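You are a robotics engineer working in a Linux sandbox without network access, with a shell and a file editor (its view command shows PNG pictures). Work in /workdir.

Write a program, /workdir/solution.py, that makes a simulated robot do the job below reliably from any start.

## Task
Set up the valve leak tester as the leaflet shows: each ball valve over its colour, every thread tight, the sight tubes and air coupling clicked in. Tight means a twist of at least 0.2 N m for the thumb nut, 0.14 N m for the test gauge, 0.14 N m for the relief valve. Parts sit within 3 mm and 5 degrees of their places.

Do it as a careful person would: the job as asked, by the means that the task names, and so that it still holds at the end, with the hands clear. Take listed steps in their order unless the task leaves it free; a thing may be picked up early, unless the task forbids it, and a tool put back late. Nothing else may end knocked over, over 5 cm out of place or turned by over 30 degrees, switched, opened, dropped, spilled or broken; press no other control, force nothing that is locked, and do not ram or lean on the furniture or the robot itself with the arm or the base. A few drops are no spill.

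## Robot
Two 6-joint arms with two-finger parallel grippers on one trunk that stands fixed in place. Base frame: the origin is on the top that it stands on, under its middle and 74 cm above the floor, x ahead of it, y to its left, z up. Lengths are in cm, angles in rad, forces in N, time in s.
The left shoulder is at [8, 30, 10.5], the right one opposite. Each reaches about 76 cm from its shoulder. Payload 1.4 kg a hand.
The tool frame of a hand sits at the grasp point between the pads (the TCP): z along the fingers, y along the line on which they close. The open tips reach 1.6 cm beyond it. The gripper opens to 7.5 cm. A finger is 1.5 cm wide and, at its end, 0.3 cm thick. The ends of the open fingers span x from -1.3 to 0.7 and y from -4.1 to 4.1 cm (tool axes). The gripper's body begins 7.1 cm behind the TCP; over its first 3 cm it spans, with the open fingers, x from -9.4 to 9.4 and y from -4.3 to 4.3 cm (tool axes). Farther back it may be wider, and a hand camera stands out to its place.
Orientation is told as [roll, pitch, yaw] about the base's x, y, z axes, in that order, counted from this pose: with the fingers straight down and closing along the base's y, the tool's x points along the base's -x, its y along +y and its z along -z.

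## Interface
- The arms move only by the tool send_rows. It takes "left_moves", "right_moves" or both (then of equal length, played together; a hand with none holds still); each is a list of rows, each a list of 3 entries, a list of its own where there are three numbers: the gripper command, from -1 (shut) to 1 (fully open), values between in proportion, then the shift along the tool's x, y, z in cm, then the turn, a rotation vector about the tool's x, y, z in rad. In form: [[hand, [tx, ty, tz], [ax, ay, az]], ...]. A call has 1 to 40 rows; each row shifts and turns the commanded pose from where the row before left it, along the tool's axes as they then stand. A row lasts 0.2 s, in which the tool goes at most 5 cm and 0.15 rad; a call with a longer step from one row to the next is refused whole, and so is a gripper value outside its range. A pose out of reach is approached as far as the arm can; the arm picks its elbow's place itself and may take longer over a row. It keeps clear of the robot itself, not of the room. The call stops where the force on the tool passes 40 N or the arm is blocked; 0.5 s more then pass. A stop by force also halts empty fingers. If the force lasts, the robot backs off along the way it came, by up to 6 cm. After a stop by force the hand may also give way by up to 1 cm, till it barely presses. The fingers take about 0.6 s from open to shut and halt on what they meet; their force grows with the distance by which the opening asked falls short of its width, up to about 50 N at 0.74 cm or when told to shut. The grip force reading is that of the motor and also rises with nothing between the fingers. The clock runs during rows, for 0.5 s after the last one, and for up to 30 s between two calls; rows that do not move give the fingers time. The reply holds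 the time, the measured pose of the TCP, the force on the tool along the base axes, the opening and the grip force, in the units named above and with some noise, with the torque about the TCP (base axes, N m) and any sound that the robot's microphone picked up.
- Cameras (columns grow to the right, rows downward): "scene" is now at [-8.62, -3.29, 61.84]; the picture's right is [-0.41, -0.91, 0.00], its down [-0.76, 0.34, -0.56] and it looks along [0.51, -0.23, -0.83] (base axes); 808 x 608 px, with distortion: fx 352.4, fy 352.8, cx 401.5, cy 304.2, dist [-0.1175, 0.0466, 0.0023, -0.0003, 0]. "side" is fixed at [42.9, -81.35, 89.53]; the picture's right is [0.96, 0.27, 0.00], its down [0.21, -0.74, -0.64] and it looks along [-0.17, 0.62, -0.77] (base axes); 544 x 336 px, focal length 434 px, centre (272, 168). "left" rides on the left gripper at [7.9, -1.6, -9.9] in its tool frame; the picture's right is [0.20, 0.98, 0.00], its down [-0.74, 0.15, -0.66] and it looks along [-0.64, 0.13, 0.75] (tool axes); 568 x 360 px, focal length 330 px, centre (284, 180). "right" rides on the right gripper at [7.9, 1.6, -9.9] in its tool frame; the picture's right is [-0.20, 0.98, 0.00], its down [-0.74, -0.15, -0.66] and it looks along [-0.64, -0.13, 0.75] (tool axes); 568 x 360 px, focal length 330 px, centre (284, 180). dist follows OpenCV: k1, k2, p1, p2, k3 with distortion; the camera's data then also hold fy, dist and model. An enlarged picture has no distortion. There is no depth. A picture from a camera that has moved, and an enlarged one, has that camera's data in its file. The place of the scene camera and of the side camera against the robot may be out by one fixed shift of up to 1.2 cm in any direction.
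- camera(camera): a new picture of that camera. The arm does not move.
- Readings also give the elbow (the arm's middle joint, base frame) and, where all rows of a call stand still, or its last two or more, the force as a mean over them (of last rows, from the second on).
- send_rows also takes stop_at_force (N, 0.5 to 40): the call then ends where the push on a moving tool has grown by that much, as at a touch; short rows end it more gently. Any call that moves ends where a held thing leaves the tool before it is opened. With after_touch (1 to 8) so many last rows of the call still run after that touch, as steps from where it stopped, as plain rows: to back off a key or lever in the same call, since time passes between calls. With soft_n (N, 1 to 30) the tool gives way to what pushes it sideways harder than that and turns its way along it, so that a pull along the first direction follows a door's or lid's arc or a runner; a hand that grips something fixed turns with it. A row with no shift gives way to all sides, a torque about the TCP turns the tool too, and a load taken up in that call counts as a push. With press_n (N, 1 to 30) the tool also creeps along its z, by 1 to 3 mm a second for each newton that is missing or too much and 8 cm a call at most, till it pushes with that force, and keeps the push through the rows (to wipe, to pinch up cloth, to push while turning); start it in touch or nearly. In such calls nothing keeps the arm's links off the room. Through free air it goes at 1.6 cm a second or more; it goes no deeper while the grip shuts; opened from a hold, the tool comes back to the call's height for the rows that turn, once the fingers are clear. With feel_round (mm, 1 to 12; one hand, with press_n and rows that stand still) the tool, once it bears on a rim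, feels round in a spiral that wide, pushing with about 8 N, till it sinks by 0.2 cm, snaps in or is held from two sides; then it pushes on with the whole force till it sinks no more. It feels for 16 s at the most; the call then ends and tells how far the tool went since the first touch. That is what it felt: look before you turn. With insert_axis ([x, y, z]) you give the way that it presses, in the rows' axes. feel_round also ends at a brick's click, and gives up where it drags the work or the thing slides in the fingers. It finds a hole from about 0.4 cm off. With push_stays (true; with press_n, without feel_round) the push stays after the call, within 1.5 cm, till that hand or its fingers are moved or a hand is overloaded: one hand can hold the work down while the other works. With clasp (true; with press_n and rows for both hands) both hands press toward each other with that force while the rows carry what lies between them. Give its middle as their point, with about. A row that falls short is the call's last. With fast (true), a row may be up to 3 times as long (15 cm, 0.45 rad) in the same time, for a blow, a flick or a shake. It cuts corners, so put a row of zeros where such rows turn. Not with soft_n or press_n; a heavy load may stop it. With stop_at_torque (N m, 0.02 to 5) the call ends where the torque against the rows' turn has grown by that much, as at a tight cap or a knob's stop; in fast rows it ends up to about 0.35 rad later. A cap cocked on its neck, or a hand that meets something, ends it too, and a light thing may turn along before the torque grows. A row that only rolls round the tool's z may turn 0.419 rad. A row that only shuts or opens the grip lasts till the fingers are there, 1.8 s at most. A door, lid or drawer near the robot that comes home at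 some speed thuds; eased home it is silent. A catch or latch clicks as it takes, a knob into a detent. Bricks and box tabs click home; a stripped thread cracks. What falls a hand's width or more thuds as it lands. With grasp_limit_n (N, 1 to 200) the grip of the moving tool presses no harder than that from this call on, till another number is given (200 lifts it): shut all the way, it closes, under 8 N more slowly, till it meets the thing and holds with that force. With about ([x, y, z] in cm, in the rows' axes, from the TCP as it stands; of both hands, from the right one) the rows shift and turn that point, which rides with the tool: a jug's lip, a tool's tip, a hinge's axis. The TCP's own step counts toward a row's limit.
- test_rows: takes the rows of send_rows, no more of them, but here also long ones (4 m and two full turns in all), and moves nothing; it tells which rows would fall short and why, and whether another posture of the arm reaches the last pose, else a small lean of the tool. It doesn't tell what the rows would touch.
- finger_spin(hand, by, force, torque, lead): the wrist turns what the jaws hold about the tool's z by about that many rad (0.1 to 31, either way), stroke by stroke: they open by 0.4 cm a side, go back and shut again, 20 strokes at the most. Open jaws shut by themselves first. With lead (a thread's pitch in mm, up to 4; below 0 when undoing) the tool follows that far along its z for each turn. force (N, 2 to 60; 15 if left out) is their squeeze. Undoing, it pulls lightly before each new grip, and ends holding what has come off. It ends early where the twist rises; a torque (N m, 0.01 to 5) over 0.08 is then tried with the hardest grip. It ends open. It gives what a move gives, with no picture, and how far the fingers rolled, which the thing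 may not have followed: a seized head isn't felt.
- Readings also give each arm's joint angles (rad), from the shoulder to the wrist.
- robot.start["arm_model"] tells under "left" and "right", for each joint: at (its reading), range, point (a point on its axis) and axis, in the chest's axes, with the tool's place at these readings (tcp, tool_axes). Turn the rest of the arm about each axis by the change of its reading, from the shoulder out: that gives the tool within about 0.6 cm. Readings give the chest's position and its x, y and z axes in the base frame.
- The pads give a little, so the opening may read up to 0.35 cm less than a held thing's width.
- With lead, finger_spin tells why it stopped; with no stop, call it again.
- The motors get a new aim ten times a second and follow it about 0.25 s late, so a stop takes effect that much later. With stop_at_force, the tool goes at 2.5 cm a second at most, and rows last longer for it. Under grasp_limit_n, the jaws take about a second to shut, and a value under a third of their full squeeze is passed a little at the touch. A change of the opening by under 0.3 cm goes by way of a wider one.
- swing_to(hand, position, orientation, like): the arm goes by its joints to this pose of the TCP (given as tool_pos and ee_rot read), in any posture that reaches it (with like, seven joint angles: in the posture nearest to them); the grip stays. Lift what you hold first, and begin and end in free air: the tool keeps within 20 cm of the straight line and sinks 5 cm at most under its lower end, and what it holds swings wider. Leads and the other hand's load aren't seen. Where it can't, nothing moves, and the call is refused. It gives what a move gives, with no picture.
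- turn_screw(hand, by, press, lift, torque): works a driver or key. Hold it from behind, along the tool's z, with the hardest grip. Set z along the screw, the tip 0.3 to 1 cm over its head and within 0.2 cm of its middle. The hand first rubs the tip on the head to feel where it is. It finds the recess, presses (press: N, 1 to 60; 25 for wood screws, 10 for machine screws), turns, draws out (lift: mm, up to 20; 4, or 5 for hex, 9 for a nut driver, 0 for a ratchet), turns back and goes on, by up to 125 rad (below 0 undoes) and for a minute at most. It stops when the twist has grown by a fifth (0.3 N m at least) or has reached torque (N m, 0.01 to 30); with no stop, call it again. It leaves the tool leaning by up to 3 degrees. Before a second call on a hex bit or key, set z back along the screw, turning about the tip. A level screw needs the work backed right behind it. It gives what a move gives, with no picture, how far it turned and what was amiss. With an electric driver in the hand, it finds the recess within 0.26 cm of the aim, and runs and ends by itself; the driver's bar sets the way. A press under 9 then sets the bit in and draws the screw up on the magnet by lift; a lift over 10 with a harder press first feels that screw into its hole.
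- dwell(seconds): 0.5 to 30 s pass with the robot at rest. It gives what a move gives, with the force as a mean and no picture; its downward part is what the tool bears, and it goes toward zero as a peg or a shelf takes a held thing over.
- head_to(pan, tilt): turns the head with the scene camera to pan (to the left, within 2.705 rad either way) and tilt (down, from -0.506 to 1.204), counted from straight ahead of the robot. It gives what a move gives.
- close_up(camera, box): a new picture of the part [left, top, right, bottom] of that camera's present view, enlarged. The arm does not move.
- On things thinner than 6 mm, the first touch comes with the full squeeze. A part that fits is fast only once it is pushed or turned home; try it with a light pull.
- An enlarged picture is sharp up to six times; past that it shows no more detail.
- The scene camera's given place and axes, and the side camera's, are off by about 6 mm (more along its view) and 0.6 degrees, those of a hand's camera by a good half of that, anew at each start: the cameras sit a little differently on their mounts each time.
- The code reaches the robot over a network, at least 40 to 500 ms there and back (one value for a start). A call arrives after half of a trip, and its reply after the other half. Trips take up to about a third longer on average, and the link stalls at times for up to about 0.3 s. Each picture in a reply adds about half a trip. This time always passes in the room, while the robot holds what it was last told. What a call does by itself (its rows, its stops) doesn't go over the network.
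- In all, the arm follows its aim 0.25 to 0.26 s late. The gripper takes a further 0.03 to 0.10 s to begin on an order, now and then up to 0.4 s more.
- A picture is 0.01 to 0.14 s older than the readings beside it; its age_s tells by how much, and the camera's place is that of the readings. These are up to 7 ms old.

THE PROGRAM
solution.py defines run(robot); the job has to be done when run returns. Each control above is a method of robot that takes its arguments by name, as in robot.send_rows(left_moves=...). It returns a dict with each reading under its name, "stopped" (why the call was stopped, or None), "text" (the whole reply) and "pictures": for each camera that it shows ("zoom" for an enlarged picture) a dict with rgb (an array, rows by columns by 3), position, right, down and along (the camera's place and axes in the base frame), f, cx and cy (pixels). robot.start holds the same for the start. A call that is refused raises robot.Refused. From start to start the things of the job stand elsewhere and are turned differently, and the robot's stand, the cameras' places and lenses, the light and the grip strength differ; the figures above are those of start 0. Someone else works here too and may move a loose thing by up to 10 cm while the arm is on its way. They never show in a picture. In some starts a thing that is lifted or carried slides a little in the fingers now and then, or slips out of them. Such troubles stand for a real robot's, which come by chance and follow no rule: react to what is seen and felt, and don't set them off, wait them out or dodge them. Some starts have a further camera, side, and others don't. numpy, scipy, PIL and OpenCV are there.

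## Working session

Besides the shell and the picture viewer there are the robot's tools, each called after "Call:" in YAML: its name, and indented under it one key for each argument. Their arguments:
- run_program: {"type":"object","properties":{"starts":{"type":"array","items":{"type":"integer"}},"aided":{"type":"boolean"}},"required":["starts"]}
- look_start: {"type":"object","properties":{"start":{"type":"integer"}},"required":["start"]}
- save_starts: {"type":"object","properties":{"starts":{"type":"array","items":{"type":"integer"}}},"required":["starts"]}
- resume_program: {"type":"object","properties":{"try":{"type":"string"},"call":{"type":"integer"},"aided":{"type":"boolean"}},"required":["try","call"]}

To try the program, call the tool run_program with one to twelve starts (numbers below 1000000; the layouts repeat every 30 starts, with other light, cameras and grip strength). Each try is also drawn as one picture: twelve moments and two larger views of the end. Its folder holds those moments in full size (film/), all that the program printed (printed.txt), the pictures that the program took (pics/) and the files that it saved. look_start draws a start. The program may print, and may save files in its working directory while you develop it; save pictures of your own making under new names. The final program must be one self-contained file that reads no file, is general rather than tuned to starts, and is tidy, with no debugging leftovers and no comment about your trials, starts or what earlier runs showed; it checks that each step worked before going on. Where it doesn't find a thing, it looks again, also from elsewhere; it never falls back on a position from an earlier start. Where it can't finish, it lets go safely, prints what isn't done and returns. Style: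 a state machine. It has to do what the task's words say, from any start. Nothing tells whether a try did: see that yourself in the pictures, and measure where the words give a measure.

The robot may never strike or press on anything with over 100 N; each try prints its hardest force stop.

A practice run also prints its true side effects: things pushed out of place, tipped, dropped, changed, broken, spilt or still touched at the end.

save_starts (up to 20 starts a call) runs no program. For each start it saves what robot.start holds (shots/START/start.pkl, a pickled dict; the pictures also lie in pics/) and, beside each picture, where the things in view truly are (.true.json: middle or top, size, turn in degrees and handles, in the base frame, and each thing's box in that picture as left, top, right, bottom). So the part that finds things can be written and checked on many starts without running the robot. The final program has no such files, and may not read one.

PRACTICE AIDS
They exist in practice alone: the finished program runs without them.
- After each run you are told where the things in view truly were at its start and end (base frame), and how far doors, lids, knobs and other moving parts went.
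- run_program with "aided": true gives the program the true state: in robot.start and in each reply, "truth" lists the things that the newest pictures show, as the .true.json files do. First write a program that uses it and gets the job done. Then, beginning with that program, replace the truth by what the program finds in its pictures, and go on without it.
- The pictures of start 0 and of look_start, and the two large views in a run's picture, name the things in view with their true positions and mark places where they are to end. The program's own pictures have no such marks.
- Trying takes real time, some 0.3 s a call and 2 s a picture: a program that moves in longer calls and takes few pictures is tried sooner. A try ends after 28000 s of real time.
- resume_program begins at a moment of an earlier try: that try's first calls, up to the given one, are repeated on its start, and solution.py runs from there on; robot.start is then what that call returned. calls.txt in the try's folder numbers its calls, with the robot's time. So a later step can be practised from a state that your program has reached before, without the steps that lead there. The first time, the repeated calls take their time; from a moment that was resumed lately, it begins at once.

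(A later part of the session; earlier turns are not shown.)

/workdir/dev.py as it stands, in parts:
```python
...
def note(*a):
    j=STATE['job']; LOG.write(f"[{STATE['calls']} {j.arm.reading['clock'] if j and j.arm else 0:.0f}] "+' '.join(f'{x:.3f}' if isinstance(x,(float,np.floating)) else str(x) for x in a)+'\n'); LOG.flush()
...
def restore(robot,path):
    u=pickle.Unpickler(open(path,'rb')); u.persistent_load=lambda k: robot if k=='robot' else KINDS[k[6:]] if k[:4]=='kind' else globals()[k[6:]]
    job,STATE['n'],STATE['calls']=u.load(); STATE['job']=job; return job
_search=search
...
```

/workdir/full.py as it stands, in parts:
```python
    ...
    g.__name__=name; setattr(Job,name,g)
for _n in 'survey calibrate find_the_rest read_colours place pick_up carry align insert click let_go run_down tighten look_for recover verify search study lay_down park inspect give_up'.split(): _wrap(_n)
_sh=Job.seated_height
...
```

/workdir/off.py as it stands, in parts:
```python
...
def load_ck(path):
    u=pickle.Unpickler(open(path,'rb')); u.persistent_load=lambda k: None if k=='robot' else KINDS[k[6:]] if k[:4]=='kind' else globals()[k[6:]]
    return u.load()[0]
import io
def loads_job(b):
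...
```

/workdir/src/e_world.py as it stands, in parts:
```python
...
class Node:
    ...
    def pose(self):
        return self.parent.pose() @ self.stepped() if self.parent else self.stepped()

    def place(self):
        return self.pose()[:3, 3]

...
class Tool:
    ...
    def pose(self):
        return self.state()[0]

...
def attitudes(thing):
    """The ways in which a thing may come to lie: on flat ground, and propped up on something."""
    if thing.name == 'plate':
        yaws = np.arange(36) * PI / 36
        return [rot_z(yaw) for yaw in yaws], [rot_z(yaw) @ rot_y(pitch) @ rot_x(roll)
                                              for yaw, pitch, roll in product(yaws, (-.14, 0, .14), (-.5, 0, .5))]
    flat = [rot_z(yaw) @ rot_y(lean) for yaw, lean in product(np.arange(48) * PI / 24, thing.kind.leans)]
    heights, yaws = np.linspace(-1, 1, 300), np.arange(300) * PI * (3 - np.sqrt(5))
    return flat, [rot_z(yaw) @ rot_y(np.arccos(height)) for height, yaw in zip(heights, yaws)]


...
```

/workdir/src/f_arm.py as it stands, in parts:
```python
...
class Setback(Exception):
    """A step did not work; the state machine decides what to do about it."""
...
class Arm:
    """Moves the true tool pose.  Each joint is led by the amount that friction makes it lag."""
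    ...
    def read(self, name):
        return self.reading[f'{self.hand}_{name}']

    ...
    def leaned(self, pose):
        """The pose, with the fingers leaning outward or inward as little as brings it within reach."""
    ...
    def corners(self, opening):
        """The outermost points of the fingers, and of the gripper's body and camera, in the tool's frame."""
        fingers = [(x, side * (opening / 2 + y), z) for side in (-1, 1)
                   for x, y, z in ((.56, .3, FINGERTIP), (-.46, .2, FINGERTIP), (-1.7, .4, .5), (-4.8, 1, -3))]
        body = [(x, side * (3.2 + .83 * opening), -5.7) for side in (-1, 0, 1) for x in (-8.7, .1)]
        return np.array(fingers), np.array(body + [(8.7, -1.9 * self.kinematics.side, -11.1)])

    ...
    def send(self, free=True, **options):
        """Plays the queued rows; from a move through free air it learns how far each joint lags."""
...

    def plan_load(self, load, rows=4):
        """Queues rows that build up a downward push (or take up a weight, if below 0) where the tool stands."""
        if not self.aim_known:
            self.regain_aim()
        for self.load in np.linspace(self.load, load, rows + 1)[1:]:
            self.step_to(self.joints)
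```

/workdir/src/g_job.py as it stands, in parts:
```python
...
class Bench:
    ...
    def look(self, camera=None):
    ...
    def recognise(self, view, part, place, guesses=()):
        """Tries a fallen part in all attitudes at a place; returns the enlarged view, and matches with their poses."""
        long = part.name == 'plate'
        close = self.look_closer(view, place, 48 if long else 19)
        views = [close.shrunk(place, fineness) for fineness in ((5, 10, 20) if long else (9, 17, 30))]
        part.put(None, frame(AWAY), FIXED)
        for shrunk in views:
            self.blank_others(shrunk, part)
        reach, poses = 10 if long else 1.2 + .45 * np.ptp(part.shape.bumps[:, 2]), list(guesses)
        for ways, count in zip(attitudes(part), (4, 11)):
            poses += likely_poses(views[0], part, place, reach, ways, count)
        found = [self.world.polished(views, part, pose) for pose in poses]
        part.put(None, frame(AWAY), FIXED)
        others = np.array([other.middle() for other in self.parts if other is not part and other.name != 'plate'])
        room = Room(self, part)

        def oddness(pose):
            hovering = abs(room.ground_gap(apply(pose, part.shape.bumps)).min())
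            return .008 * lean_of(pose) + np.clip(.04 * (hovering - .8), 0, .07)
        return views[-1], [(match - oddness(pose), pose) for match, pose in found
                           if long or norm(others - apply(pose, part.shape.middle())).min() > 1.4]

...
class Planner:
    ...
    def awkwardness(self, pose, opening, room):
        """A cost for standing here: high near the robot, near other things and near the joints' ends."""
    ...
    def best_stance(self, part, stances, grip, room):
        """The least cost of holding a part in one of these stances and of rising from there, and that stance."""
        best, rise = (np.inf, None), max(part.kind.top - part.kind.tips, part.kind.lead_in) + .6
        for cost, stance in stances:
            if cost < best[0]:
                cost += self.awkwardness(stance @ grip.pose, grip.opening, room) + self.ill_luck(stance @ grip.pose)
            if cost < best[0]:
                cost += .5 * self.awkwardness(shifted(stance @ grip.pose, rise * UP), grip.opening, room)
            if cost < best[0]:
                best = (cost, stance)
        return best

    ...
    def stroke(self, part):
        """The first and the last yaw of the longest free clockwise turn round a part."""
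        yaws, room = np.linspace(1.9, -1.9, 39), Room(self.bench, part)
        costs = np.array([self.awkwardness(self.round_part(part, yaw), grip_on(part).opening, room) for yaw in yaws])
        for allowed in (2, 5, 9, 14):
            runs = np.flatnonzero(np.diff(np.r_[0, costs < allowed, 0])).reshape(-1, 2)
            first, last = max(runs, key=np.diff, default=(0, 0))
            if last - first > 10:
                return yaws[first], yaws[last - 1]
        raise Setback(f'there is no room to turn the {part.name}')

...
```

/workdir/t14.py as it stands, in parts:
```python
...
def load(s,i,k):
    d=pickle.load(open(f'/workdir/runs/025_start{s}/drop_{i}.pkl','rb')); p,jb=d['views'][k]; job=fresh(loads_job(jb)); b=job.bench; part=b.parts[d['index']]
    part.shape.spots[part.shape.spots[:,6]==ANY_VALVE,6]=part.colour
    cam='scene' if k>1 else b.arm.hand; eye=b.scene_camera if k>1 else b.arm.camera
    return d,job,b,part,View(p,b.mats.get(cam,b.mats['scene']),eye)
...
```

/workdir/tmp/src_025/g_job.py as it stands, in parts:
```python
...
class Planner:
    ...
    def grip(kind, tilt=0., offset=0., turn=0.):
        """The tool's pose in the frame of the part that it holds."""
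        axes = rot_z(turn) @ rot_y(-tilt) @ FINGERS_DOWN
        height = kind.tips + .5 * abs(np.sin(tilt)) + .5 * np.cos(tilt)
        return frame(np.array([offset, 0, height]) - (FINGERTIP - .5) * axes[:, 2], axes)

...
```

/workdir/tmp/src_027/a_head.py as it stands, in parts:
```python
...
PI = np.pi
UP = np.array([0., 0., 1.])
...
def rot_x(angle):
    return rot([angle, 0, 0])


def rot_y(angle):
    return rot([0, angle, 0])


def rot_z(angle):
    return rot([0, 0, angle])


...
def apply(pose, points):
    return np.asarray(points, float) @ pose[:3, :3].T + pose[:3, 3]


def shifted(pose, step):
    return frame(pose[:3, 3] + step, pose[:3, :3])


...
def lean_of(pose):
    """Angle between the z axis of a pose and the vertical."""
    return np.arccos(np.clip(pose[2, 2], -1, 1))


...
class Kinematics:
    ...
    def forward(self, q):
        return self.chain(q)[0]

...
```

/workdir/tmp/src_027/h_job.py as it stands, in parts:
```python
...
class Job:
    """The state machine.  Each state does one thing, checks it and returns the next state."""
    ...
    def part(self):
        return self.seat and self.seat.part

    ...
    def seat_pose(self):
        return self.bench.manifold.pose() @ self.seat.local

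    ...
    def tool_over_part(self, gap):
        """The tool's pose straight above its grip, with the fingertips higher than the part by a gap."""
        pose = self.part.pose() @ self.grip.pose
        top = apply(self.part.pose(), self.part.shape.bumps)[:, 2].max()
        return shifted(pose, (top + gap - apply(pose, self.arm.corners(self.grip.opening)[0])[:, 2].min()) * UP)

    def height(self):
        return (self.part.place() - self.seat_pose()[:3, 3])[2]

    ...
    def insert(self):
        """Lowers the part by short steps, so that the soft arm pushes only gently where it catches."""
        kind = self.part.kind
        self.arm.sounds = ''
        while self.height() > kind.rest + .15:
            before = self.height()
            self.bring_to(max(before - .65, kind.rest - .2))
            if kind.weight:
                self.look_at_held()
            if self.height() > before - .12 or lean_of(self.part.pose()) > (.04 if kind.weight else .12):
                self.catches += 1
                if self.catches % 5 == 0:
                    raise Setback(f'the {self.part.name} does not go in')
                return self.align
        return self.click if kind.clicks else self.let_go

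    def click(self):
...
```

```bash
cd /workdir; python3 - <<'E'
def sub(f,a,b):
    s=open(f).read(); assert s.count(a)==1,(f,a,s.count(a)); open(f,'w').write(s.replace(a,b))
g='src/g_job.py'; h='src/h_job.py'; e='src/e_world.py'; f='src/f_arm.py'
sub(g,'''                cost += .5 * self.awkwardness(shifted(stance @ grip.pose, rise * UP), grip.opening, room)
''','''                risen = self.awkwardness(shifted(stance @ grip.pose, rise * UP), grip.opening, room)
                cost += .5 * risen if risen < np.inf else 30
''')
sub(g,'''        for allowed in (2, 5, 9, 14):''','''        for allowed, least in ((2, 11), (5, 11), (9, 11), (14, 9), (25, 8)):''')
sub(g,'''            if last - first > 10:''','''            if last - first >= least:''')
sub(h,'''        return shifted(pose, (top + gap - apply(pose, self.arm.corners(self.grip.opening)[0])[:, 2].min()) * UP)
''','''        tips = apply(pose, self.arm.corners(self.grip.opening)[0])[:, 2].min()
        return self.arm.leaned(shifted(pose, (top + gap - tips) * UP))
''')
sub(h,'''The tool's pose straight above its grip,''','''The tool's pose above its grip,''')
sub(h,'''            if self.height() > before - .12 or lean_of(self.part.pose()) > (.04 if kind.weight else .12):
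                self.catches += 1
                if self.catches % 5 == 0:
                    raise Setback(f'the {self.part.name} does not go in')
                return self.align
        return self.click if kind.clicks else self.let_go
''','''            stalled, askew = self.height() > before - .12, lean_of(self.part.pose()) > (.04 if kind.weight else .12)
            if askew or stalled and self.height() > min(kind.rest + .35, kind.lead_in - .45):
                self.catches += 1
                if self.catches % 5 == 0:
                    raise Setback(f'the {self.part.name} does not go in')
                return self.align if askew or kind.weight or self.catches % 2 else self.feel_for_hole
            if stalled:
                break
        return self.click if kind.clicks else self.let_go

    def feel_for_hole(self):
        """Feels round the rim on which the part bears, until it sinks."""
        before = self.height()
        self.arm.feel_round()
        return self.insert if self.height() < before - .15 else self.align
''')
sub(f,'''    def plan_load(self''','''    def feel_round(self):
        down = -self.kinematics.forward(self.joints)[2, :3]
        self.send(free=False, press_n=5, feel_round=4, insert_axis=down.tolist())
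        self.aim_known = False

    def plan_load(self''')
sub(e,'''    """The ways in which a thing may come to lie: on flat ground, and propped up on something."""''',
'''    """The ways in which a thing may come to lie: on either end, on its side, and propped up on something."""''')
sub(e,'''        return [rot_z(yaw) for yaw in yaws], [rot_z(yaw) @ rot_y(pitch) @ rot_x(roll)
                                              for yaw, pitch, roll in product(yaws, (-.14, 0, .14), (-.5, 0, .5))]
''','''        propped = product(yaws, (-.14, 0, .14), (-.5, 0, .5))
        return [], [rot_z(yaw) for yaw in yaws], [rot_z(yaw) @ rot_y(pitch) @ rot_x(roll) for yaw, pitch, roll in propped]
''')
sub(e,'''    return flat, [rot_z(yaw) @ rot_y(np.arccos(height)) for height, yaw in zip(heights, yaws)]''',
'''    return [np.eye(3), rot_y(PI)], flat, [rot_z(yaw) @ rot_y(np.arccos(height)) for height, yaw in zip(heights, yaws)]''')
sub(g,'zip(attitudes(part), (4, 11))','zip(attitudes(part), (2, 4, 10))')
sub('full.py',"align insert click","align insert feel_for_hole click")
sub('dev.py',"job,STATE['n'],STATE['calls']=u.load(); STATE['job']=job; return job","job,STATE['n'],STATE['calls']=u.load(); STATE['job']=job; job.arm.tool.__dict__.setdefault('zeroing',np.zeros((24,3))); return job")
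sub('off.py',"    return u.load()[0]\n","    job=u.load()[0]; job.arm.tool.__dict__.setdefault('zeroing',np.zeros((24,3))); return job\n")
E
cat > exp5.py <<'E'
RESUME=('/workdir/runs/027_start39/ck_334_recover.pkl','feel_for_hole')
_ns=Job.next_step
def next_step(self):
    self.steps=[]; return None
Job.next_step=next_step
_fr=Arm.feel_round
def feel_round(self):
    _fr(self); j=STATE['job']; note('FELT',j.part.place()-j.seat_pose()[:3,3],lean_of(j.part.pose())); j.bench.look(); note('TRUTH',[(t['name'],t['centre'],t['tilt']) for t in STATE['truth'] if t['name'][-3:]==j.part.name[-3:]])
Arm.feel_round=feel_round
E
python3 build.py dev.py full.py exp5.py; tail -3 runs/027_start39/calls.txt | cut -c1-200; sed -n 330,338p runs/027_start39/calls.txt | cut -c1-160
```

```text
2406 lines
883 1725.0 s send_rows
884 1725.1 s camera
885 1725.3 s close_up
330 656.0 s send_rows
331 657.7 s send_rows
332 657.9 s camera
333 659.6 s send_rows
334 661.1 s send_rows
335 662.7 s dwell
336 663.5 s swing_to
337 664.9 s send_rows
338 665.0 s camera
```

```bash
cd /workdir; ls; cat src/exp5.py 2>/dev/null || cat exp5.py; wc -l src/*.py; cat build.py
```

```text
base0.py
base1.py
build.py
cal1.py
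cal2.py
col0.py
dev.py
dev_fit.py
dev_fit2.py
dev_models.py
drop.py
drop2.py
exp1.py
exp2.py
exp3.py
exp4.py
exp5.py
exp_drop.py
exp_self.py
exp_spin.py
fin1.py
fin2.py
full.py
geo1.py
geo2.py
ins.py
kin0.py
lag0.py
lag1.py
lg.sh
misses.py
mock.py
mock2.py
mont.py
off.py
par.sh
pics
runs
seats.py
seg.sh
shots
sig.py
slides.py
solution.py
src
start0
t1.py
t10.py
t11.py
t12.py
t13.py
t14.py
t15.py
t16.py
t17.py
t18.py
t19.py
t2.py
t20.py
t21.py
t22.py
t23.py
t24.py
t25.py
t26.py
t27.py
t28.py
t29.py
t3.py
t4.py
t5.py
t6.py
t7.py
t8.py
t9.py
t_col.py
t_find.py
t_self.py
t_self2.py
tmp
truth.py
vis0.py
RESUME=('/workdir/runs/027_start39/ck_334_recover.pkl','feel_for_hole')
_ns=Job.next_step
def next_step(self):
    self.steps=[]; return None
Job.next_step=next_step
_fr=Arm.feel_round
def feel_round(self):
    _fr(self); j=STATE['job']; note('FELT',j.part.place()-j.seat_pose()[:3,3],lean_of(j.part.pose())); j.bench.look(); note('TRUTH',[(t['name'],t['centre'],t['tilt']) for t in STATE['truth'] if t['name'][-3:]==j.part.name[-3:]])
Arm.feel_round=feel_round
   164 src/a_head.py
   122 src/b_shape.py
   145 src/c_models.py
   135 src/d_view.py
   375 src/e_world.py
   236 src/f_arm.py
   513 src/g_job.py
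   578 src/h_job.py
  2268 total
import glob,sys
parts=sorted(glob.glob('/workdir/src/[a-y]_*.py'))
code=''.join(open(p).read() for p in parts)
if __name__=='__main__':
    extra=''.join('\n\n'+open(f).read() for f in sys.argv[1:])
    open('/workdir/solution.py','w').write(code+extra); print(len((code+extra).splitlines()),'lines')
```

```bash
cd /workdir; cat src/a_head.py src/f_arm.py
```

```text
"""Sets up the valve leak tester: valves, clamp plate, thumb nuts, fittings, sight tubes.

Lengths are in cm, angles in rad, forces in N.  Every thing has a small edge and colour
model.  A Kalman filter fits these models to the pictures and, along with the places of
the things, learns how far the arm and its camera are from what the motors read.
"""
from dataclasses import dataclass
from itertools import product

import cv2
import numpy as np
from scipy.optimize import linear_sum_assignment
from scipy.spatial import ConvexHull
from scipy.spatial.transform import Rotation

PI = np.pi
UP = np.array([0., 0., 1.])
FINGERS_DOWN = np.diag([-1., 1., -1.])


# ---------------------------------------------------------------- frames

def rot(vector):
    return cv2.Rodrigues(np.asarray(vector, float))[0]


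def rot_x(angle):
    return rot([angle, 0, 0])


def rot_y(angle):
    return rot([0, angle, 0])


def rot_z(angle):
    return rot([0, 0, angle])


def turn_of(matrix):
    return Rotation.from_matrix(matrix).as_rotvec()


def frame(place=(0, 0, 0), axes=np.eye(3)):
    pose = np.eye(4)
    pose[:3, :3], pose[:3, 3] = axes, place
    return pose


def inverse(pose):
    return frame(-pose[:3, :3].T @ pose[:3, 3], pose[:3, :3].T)


def apply(pose, points):
    return np.asarray(points, float) @ pose[:3, :3].T + pose[:3, 3]


def shifted(pose, step):
    return frame(pose[:3, 3] + step, pose[:3, :3])


def norm(vector):
    return np.linalg.norm(vector, axis=-1)


def unit(vector):
    return vector / (norm(vector)[..., None] + 1e-12)


def tipped_to(axis):
    """The least turn that takes the vertical to this axis."""
    return rot(unit(np.cross(UP, axis) + [1e-9, 0, 0]) * np.arccos(np.clip(axis[2], -1, 1)))


def lean_of(pose):
    """Angle between the z axis of a pose and the vertical."""
    return np.arccos(np.clip(pose[2, 2], -1, 1))


# ---------------------------------------------------------------- kinematics

class Kinematics:
    """Joints: yaw, shoulder, elbow, wrist pitch, wrist yaw, roll; alike for both arms."""
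    LOW = np.array([-2.58, -1.535, 0.30, -1.535, 0.035, -2.059])
    HIGH = np.array([2.58, 2.059, 3.054, 1.535, 3.106, 2.059])
    WRIST_TO_TCP = np.array([-4.4, 0, -16.63])
    GIVE = 1 / np.array([8000, 8000, 8000, 1000, 1000, 1000])
    LINK_MASSES = (1.3, 1.0, 0.45, 0.4, 0.7)

    def __init__(self, hand):
        self.side = 1. if hand == 'left' else -1.
        self.base = np.array([6, 30 * self.side, 10.5])

    def from_reading(self, angles):
        q = np.array(angles, float)[[0, 1, 3, 4, 5, 6]]
        q[0] *= -self.side
        q[4] = self.side * (q[4] - PI / 2) + PI / 2
        q[5] *= self.side
        return q

    def chain(self, q):
        """The tool's pose, and a point and the axis of each joint."""
        column = rot_z(q[0])
        shoulder = self.base + column @ [2, 0, 0]
        upper = column @ rot_y(q[1])
        elbow = shoulder + upper @ [0, 0, 26.4]
        fore = upper @ rot_y(q[2] - PI / 2)
        pitch = elbow + fore @ [24.5, 0, 6.0]
        link = fore @ rot_y(q[3] - PI / 2)
        wrist = pitch + link @ [0, 0, -7.4]
        hand = link @ rot_x(q[4] - PI / 2) @ rot_z(q[5])
        tool = frame(wrist + hand @ self.WRIST_TO_TCP, hand @ FINGERS_DOWN)
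        points = np.array([self.base, shoulder, elbow, pitch, wrist, wrist])
        axes = np.array([UP, column[:, 1], column[:, 1], column[:, 1], link[:, 0], hand[:, 2]])
        return tool, points, axes

    def forward(self, q):
        return self.chain(q)[0]

    def solve(self, tool):
        """Joint angles for a pose; the elbow falls below its range if the pose is too far."""
        hand = tool[:3, :3] @ FINGERS_DOWN
        wrist = tool[:3, 3] - hand @ self.WRIST_TO_TCP - self.base
        yaw = np.arctan2(wrist[1], wrist[0])
        local = rot_z(-yaw) @ hand
        pitch = np.arctan2(local[0, 2], local[2, 2])
        out = np.hypot(wrist[0], wrist[1]) - 2 + 7.4 * np.sin(pitch)
        high = wrist[2] + 7.4 * np.cos(pitch)
        upper, fore = 26.4, np.hypot(24.5, 6)
        bend = np.arccos(np.clip((out ** 2 + high ** 2 - upper ** 2 - fore ** 2) / (2 * upper * fore), -1, 1))
        shoulder = np.arctan2(out, high) - np.arctan2(fore * np.sin(bend), upper + fore * np.cos(bend))
        elbow = bend + np.arctan2(6, 24.5)
        return np.array([yaw, shoulder, elbow, pitch + PI - shoulder - elbow,
                         PI / 2 - np.arcsin(np.clip(local[1, 2], -1, 1)), np.arctan2(local[1, 0], local[1, 1])])

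    def margin(self, q):
        return min((q - self.LOW).min(), (self.HIGH - q).min())

    def weight_torques(self, q):
        tool, points, axes = self.chain(q)
        centres = [(points[1] + points[2]) / 2, (points[2] + points[3]) / 2, points[3], points[4],
                   apply(tool, [-3, 0, -9])]
        torques = np.zeros(6)
        for link, (mass, centre) in enumerate(zip(self.LINK_MASSES, centres)):
            lever = (np.cross(centre - points, -0.098 * mass * UP) * axes).sum(1)
            torques[:link + 2] += lever[:link + 2]
        return torques

    def yielding(self, q, force, point):
        """How far the soft joints give way to an upward force on a point of the tool."""
        tool, points, axes = self.chain(q)
        return self.GIVE * force * np.cross(axes, apply(tool, point) - points)[:, 2]

    def bearing(self, place):
        return np.arctan2(place[1] - self.base[1], place[0] - self.base[0])

    def distance(self, place):
        return norm(np.asarray(place)[:2] - self.base[:2])

    def around(self, bearing, distance, height):
        return np.array([self.base[0] + distance * np.cos(bearing), self.base[1] + distance * np.sin(bearing), height])

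    def pose(self, place, yaw=0., tilt=0.):
        """Fingers down, turned by yaw from the outward direction and tipped about the closing line."""
        return frame(place, rot_z(self.bearing(place) + yaw) @ rot_y(-tilt) @ FINGERS_DOWN)


# ---------------------------------------------------------------- the arm

FULL_OPENING = 7.5
FINGERTIP = 1.78
POST = np.array([(0, 0, 2, 5.5), (0, 0, 8, 5.2), (-1, 0, 13, 3), (-2.5, 0, 17, 3), (-4, 0, 21, 3), (-6, 0, 25, 3)])


class Setback(Exception):
    """A step did not work; the state machine decides what to do about it."""


def box_distance(points, low, high):
    outside = np.maximum(np.array(low) - points, points - np.array(high))
    return norm(outside.clip(0)) + outside.max(-1).clip(None, 0)


def between(start, end, share):
    turn = turn_of(start[:3, :3].T @ end[:3, :3])
    return frame(start[:3, 3] + share * (end[:3, 3] - start[:3, 3]), start[:3, :3] @ rot(share * turn))


def halted(reply):
    return bool(reply.get('stopped')) or 'out of reach' in reply['text']


class Arm:
    """Moves the true tool pose.  Each joint is led by the amount that friction makes it lag."""
    JOINT_MARGIN = .05

    def __init__(self, robot, hand, world):
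        self.robot, self.hand, self.kinematics = robot, hand, Kinematics(hand)
        self.reading = robot.start
        self.joints = self.kinematics.from_reading(self.read('joint angles'))
        self.given_mount = inverse(self.kinematics.forward(self.joints)) @ View.given_pose(robot.start['pictures'][hand])
        self.tool = Tool(world, self.kinematics, self.joints)
        self.camera = Node(world, 'hand camera', self.tool, self.given_mount, (.3, .3, .3, .005, .005, .005))
        self.fingers = {side: Node(world, 'finger', self.tool, frame(), FIXED, finger_shape(side)) for side in (-1, 1)}
        self.links = [Node(world, name, None, frame(), FIXED) for name in ('upper arm', 'forearm')]
        self.lag, self.sides = np.zeros(6), np.zeros(6)
        self.lag_scale = np.ones((2, 6))
        self.load, self.load_point = 0., np.zeros(3)
        self.aim, self.aim_known = self.joints, False
        self.width, self.rows, self.last_leg = FULL_OPENING, [], np.zeros(6)
        self.sounds = ''
        self.take(robot.start)

    def read(self, name):
        return self.reading[f'{self.hand}_{name}']

    def take(self, reply):
        """Takes over the readings of a reply."""
        self.reading = reply
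        self.sounds += ''.join(line for line in reply['text'].splitlines() if line.startswith('heard'))
        self.aim_known &= not halted(reply)
        self.joints = self.kinematics.from_reading(self.read('joint angles'))
        self.tool.set_joints(self.joints, self.sides)
        for side, finger in self.fingers.items():
            finger.put(self.tool, frame([0, side * self.read('opening') / 2, 0]), (0, .03, 0, 0, 0, 0))
        for link, balls in zip(self.links, self.balls(self.pose())):
            link.shape = Balls(balls)
        if self.aim_known:
            self.lag += self.aim - self.aim_for(self.joints)
        else:
            self.aim = self.aim_for(self.joints)
        self.planned = self.pose()
        return reply

    def pose(self):
        return self.tool.pose()

    def aim_for(self, joints):
        """The command that holds these joint angles against friction and the upward force on the tool."""
        return joints + self.lag - self.kinematics.yielding(joints, self.load, self.load_point)

    def balls(self, pose):
        """The room that the arm takes up, below and beyond its elbow."""
        tool, (base, shoulder, elbow, pitch, wrist, _), _ = self.kinematics.chain(self.kinematics.solve(pose))
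        hand = np.c_[apply(tool, [(-4, -6, -8), (-4, 0, -8), (-4, 6, -8), (-2, -3, -3), (-2, 3, -3), (7, 0, -11)]),
                     (4.5, 5, 4.5, 3.5, 3.5, 3.5)]
        return (np.vstack([np.linspace([*base[:2], 1, 4.6], [*shoulder, 5.3], 5), np.linspace([*shoulder, 4], [*elbow, 6.5], 9)]),
                np.vstack([np.linspace([*elbow, 7], [*pitch, 6], 8), np.linspace([*pitch, 6], [*wrist, 6], 3), hand]))

    def reaches(self, pose, margin=JOINT_MARGIN):
        return self.kinematics.margin(self.tool.joints_for(pose, np.zeros(6))) > margin

    def leaned(self, pose):
        """The pose, with the fingers leaning outward or inward as little as brings it within reach."""
        hinge = rot_z(self.kinematics.solve(pose)[0])[:, 1]
        for lean in sorted(np.arange(-20, 48) * .025, key=lambda lean: abs(lean - .001)):
            candidate = frame(pose[:3, 3], rot(-lean * hinge) @ pose[:3, :3])
            if self.reaches(candidate):
                return candidate
        raise Setback('a place is out of reach')

    def corners(self, opening):
        """The outermost points of the fingers, and of the gripper's body and camera, in the tool's frame."""
        fingers = [(x, side * (opening / 2 + y), z) for side in (-1, 1)
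                   for x, y, z in ((.56, .3, FINGERTIP), (-.46, .2, FINGERTIP), (-1.7, .4, .5), (-4.8, 1, -3))]
        body = [(x, side * (3.2 + .83 * opening), -5.7) for side in (-1, 0, 1) for x in (-8.7, .1)]
        return np.array(fingers), np.array(body + [(8.7, -1.9 * self.kinematics.side, -11.1)])

    def body_gap(self, pose, opening, balls):
        """The least distance of the gripper's body and camera from these balls."""
        points, half = apply(inverse(pose), balls[:, :3]), 3.2 + .83 * opening
        body = box_distance(points, (-8.7, -half, -12), (.1, half, -5.7))
        camera = norm(points - [7.7, -1.9 * self.kinematics.side, -12]) - 1.3
        return (np.minimum(body, camera) - balls[:, 3]).min()

    def robot_gap(self, pose, opening):
        base, shoulder, elbow = self.kinematics.chain(self.kinematics.solve(pose))[1][:3]
        own = np.vstack([np.linspace(base * [1, 1, 0], base + 3.7 * UP, 6), np.linspace(shoulder, elbow, 10)])
        return self.body_gap(pose, opening, np.vstack([np.c_[own, np.full(len(own), 5.15)], POST]))

    def finger_gap(self, pose, opening, points):
        points = apply(inverse(pose), points)
        return min(((points - [0, side * opening / 2, 0]) @ planes[:, :3].T + planes[:, 3]).max(1).min()
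                   for side, finger in self.fingers.items() for planes in finger.shape.blocks)

    def usual_lag(self, joints):
        return np.array([6, 4 + 1.6 * abs(self.kinematics.weight_torques(joints)[1]), 14, 9, 6, 9]) / 1000

    def row(self, shift=(0, 0, 0), turn=(0, 0, 0)):
        return [float(2 * self.width / FULL_OPENING - 1), [float(x) for x in shift], [float(x) for x in turn]]

    def plan(self, poses, speed=1.):
        """Queues the rows of one leg through these poses, starting and ending softly."""
        if not self.aim_known:
            self.regain_aim()
        stations, sides = [self.joints], self.sides
        for pose in poses:
            sides = np.clip(sides + (self.tool.joints_for(pose, sides) - stations[-1]) / .004, -1, 1)
            stations.append(self.tool.joints_for(pose, sides))
        stations = np.array(stations)
        if min(self.kinematics.margin(joints) for joints in stations[1:]) < 0:
            raise Setback('a place is out of reach')
        lengths = [0.]
        for start, end in zip(stations, stations[1:]):
            _, origins, axes = self.kinematics.chain((start + end) / 2)
            tool = self.kinematics.forward((start + end) / 2)[:3, 3]
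            shift, turn = (end - start) @ np.cross(axes, tool - origins), (end - start) @ axes
            lengths.append(lengths[-1] + max(norm(shift) / 3.8, norm(turn) / .13, np.abs(end - start).max() / .16, 1e-6))
        count = 2
        while True:
            steps = speed * np.minimum(np.minimum(np.arange(1, count + 1) / 2.5, (np.arange(count, 0, -1) / 4) ** 1.5), 1)
            if steps.sum() >= lengths[-1]:
                break
            count += 1
        for length in np.cumsum(steps) / steps.sum() * lengths[-1]:
            self.step_to(np.array([np.interp(length, lengths, column) for column in stations.T]))
        self.sides, self.last_leg, self.planned = sides, stations[-1] - stations[-2], poses[-1]

    def step_to(self, joints):
        change = joints - self.joints
        most = self.usual_lag(joints) * self.lag_scale[(change > 0).astype(int), range(6)]
        wanted = np.sign(change) * most - self.lag
        self.lag = self.lag + wanted * np.clip(20 * np.abs(change) / (np.abs(wanted) + 1e-9), 0, 1)
        start, end = self.kinematics.forward(self.aim), self.kinematics.forward(self.aim_for(joints))
        whole = inverse(start) @ end
        count = int(max(norm(whole[:3, 3]) / 4.9, norm(turn_of(whole[:3, :3])) / .147)) + 1
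        for index in range(count):
            part = inverse(between(start, end, index / count)) @ between(start, end, (index + 1) / count)
            self.rows.append(self.row(part[:3, 3], turn_of(part[:3, :3])))
        self.joints, self.aim = joints, self.aim_for(joints)

    def plan_line(self, pose, speed=1., lean=False):
        count = int(norm(pose[:3, 3] - self.planned[:3, 3]) / 1.5) + 1
        poses = [between(self.planned, pose, (index + 1) / count) for index in range(count)]
        self.plan([self.leaned(step) for step in poses] if lean else poses, speed)

    def send(self, free=True, **options):
        """Plays the queued rows; from a move through free air it learns how far each joint lags."""
        rows, self.rows, goal = self.rows + [self.row()], [], self.planned
        for first in range(0, len(rows), 40):
            reply = self.robot.send_rows(**{f'{self.hand}_moves': rows[first:first + 40]}, **options)
            if halted(reply):
                self.take(reply)
                return False
        self.take(reply)
        if free and norm(self.miss(goal)) > .5:
            self.aim_known = False
        if self.aim_known and free:
            for joint in np.flatnonzero(np.abs(self.last_leg) > .004):
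                way = int(self.last_leg[joint] > 0)
                seen = self.lag[joint] * (2 * way - 1) / self.usual_lag(self.joints)[joint]
                self.lag_scale[way, joint] += .4 * (np.clip(seen, .2, 2.2) - self.lag_scale[way, joint])
        self.last_leg = np.zeros(6)
        return True

    def go(self, free=True):
        if not self.send(free):
            raise Setback('the arm was stopped on its way')

    def regain_aim(self):
        """After a stop or a wide miss the commanded pose is in doubt; a swing on the spot sets it anew."""
        self.lag = np.clip(self.lag, -self.usual_lag(self.joints), self.usual_lag(self.joints))
        self.aim = np.clip(self.aim_for(self.joints), Kinematics.LOW + .01, Kinematics.HIGH - .01)
        pose = self.kinematics.forward(self.aim)
        angles = Rotation.from_matrix(pose[:3, :3] @ FINGERS_DOWN).as_euler('xyz')
        self.aim_known = True
        try:
            self.take(self.robot.swing_to(hand=self.hand, position=pose[:3, 3].tolist(), orientation=angles.tolist()))
        except self.robot.Refused:
            self.lag = np.zeros(6)
            self.aim = self.aim_for(self.joints)

    def miss(self, pose, point=(0, 0, FINGERTIP)):
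        return apply(self.pose(), point) - apply(pose, point)

    def settle(self, pose, tolerance=.15, point=(0, 0, FINGERTIP)):
        """Corrects until a point of the tool is where the pose puts it."""
        for _ in range(3):
            if norm(self.miss(pose, point) * [1, 1, .4]) < tolerance:
                break
            self.plan([pose], .15)
            self.go(free=False)
            if norm(self.miss(pose, point)) > 1.2:
                raise Setback('something is in the way')

    def set_width(self, width, **options):
        self.width, self.rows = width, []
        self.take(self.robot.send_rows(**{f'{self.hand}_moves': [self.row()]}, **options))
        return self.read('opening')

    def feel_round(self):
        down = -self.kinematics.forward(self.joints)[2, :3]
        self.send(free=False, press_n=5, feel_round=4, insert_axis=down.tolist())
        self.aim_known = False

    def plan_load(self, load, rows=4):
        """Queues rows that build up a downward push (or take up a weight, if below 0) where the tool stands."""
        if not self.aim_known:
            self.regain_aim()
        for self.load in np.linspace(self.load, load, rows + 1)[1:]:
            self.step_to(self.joints)
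```

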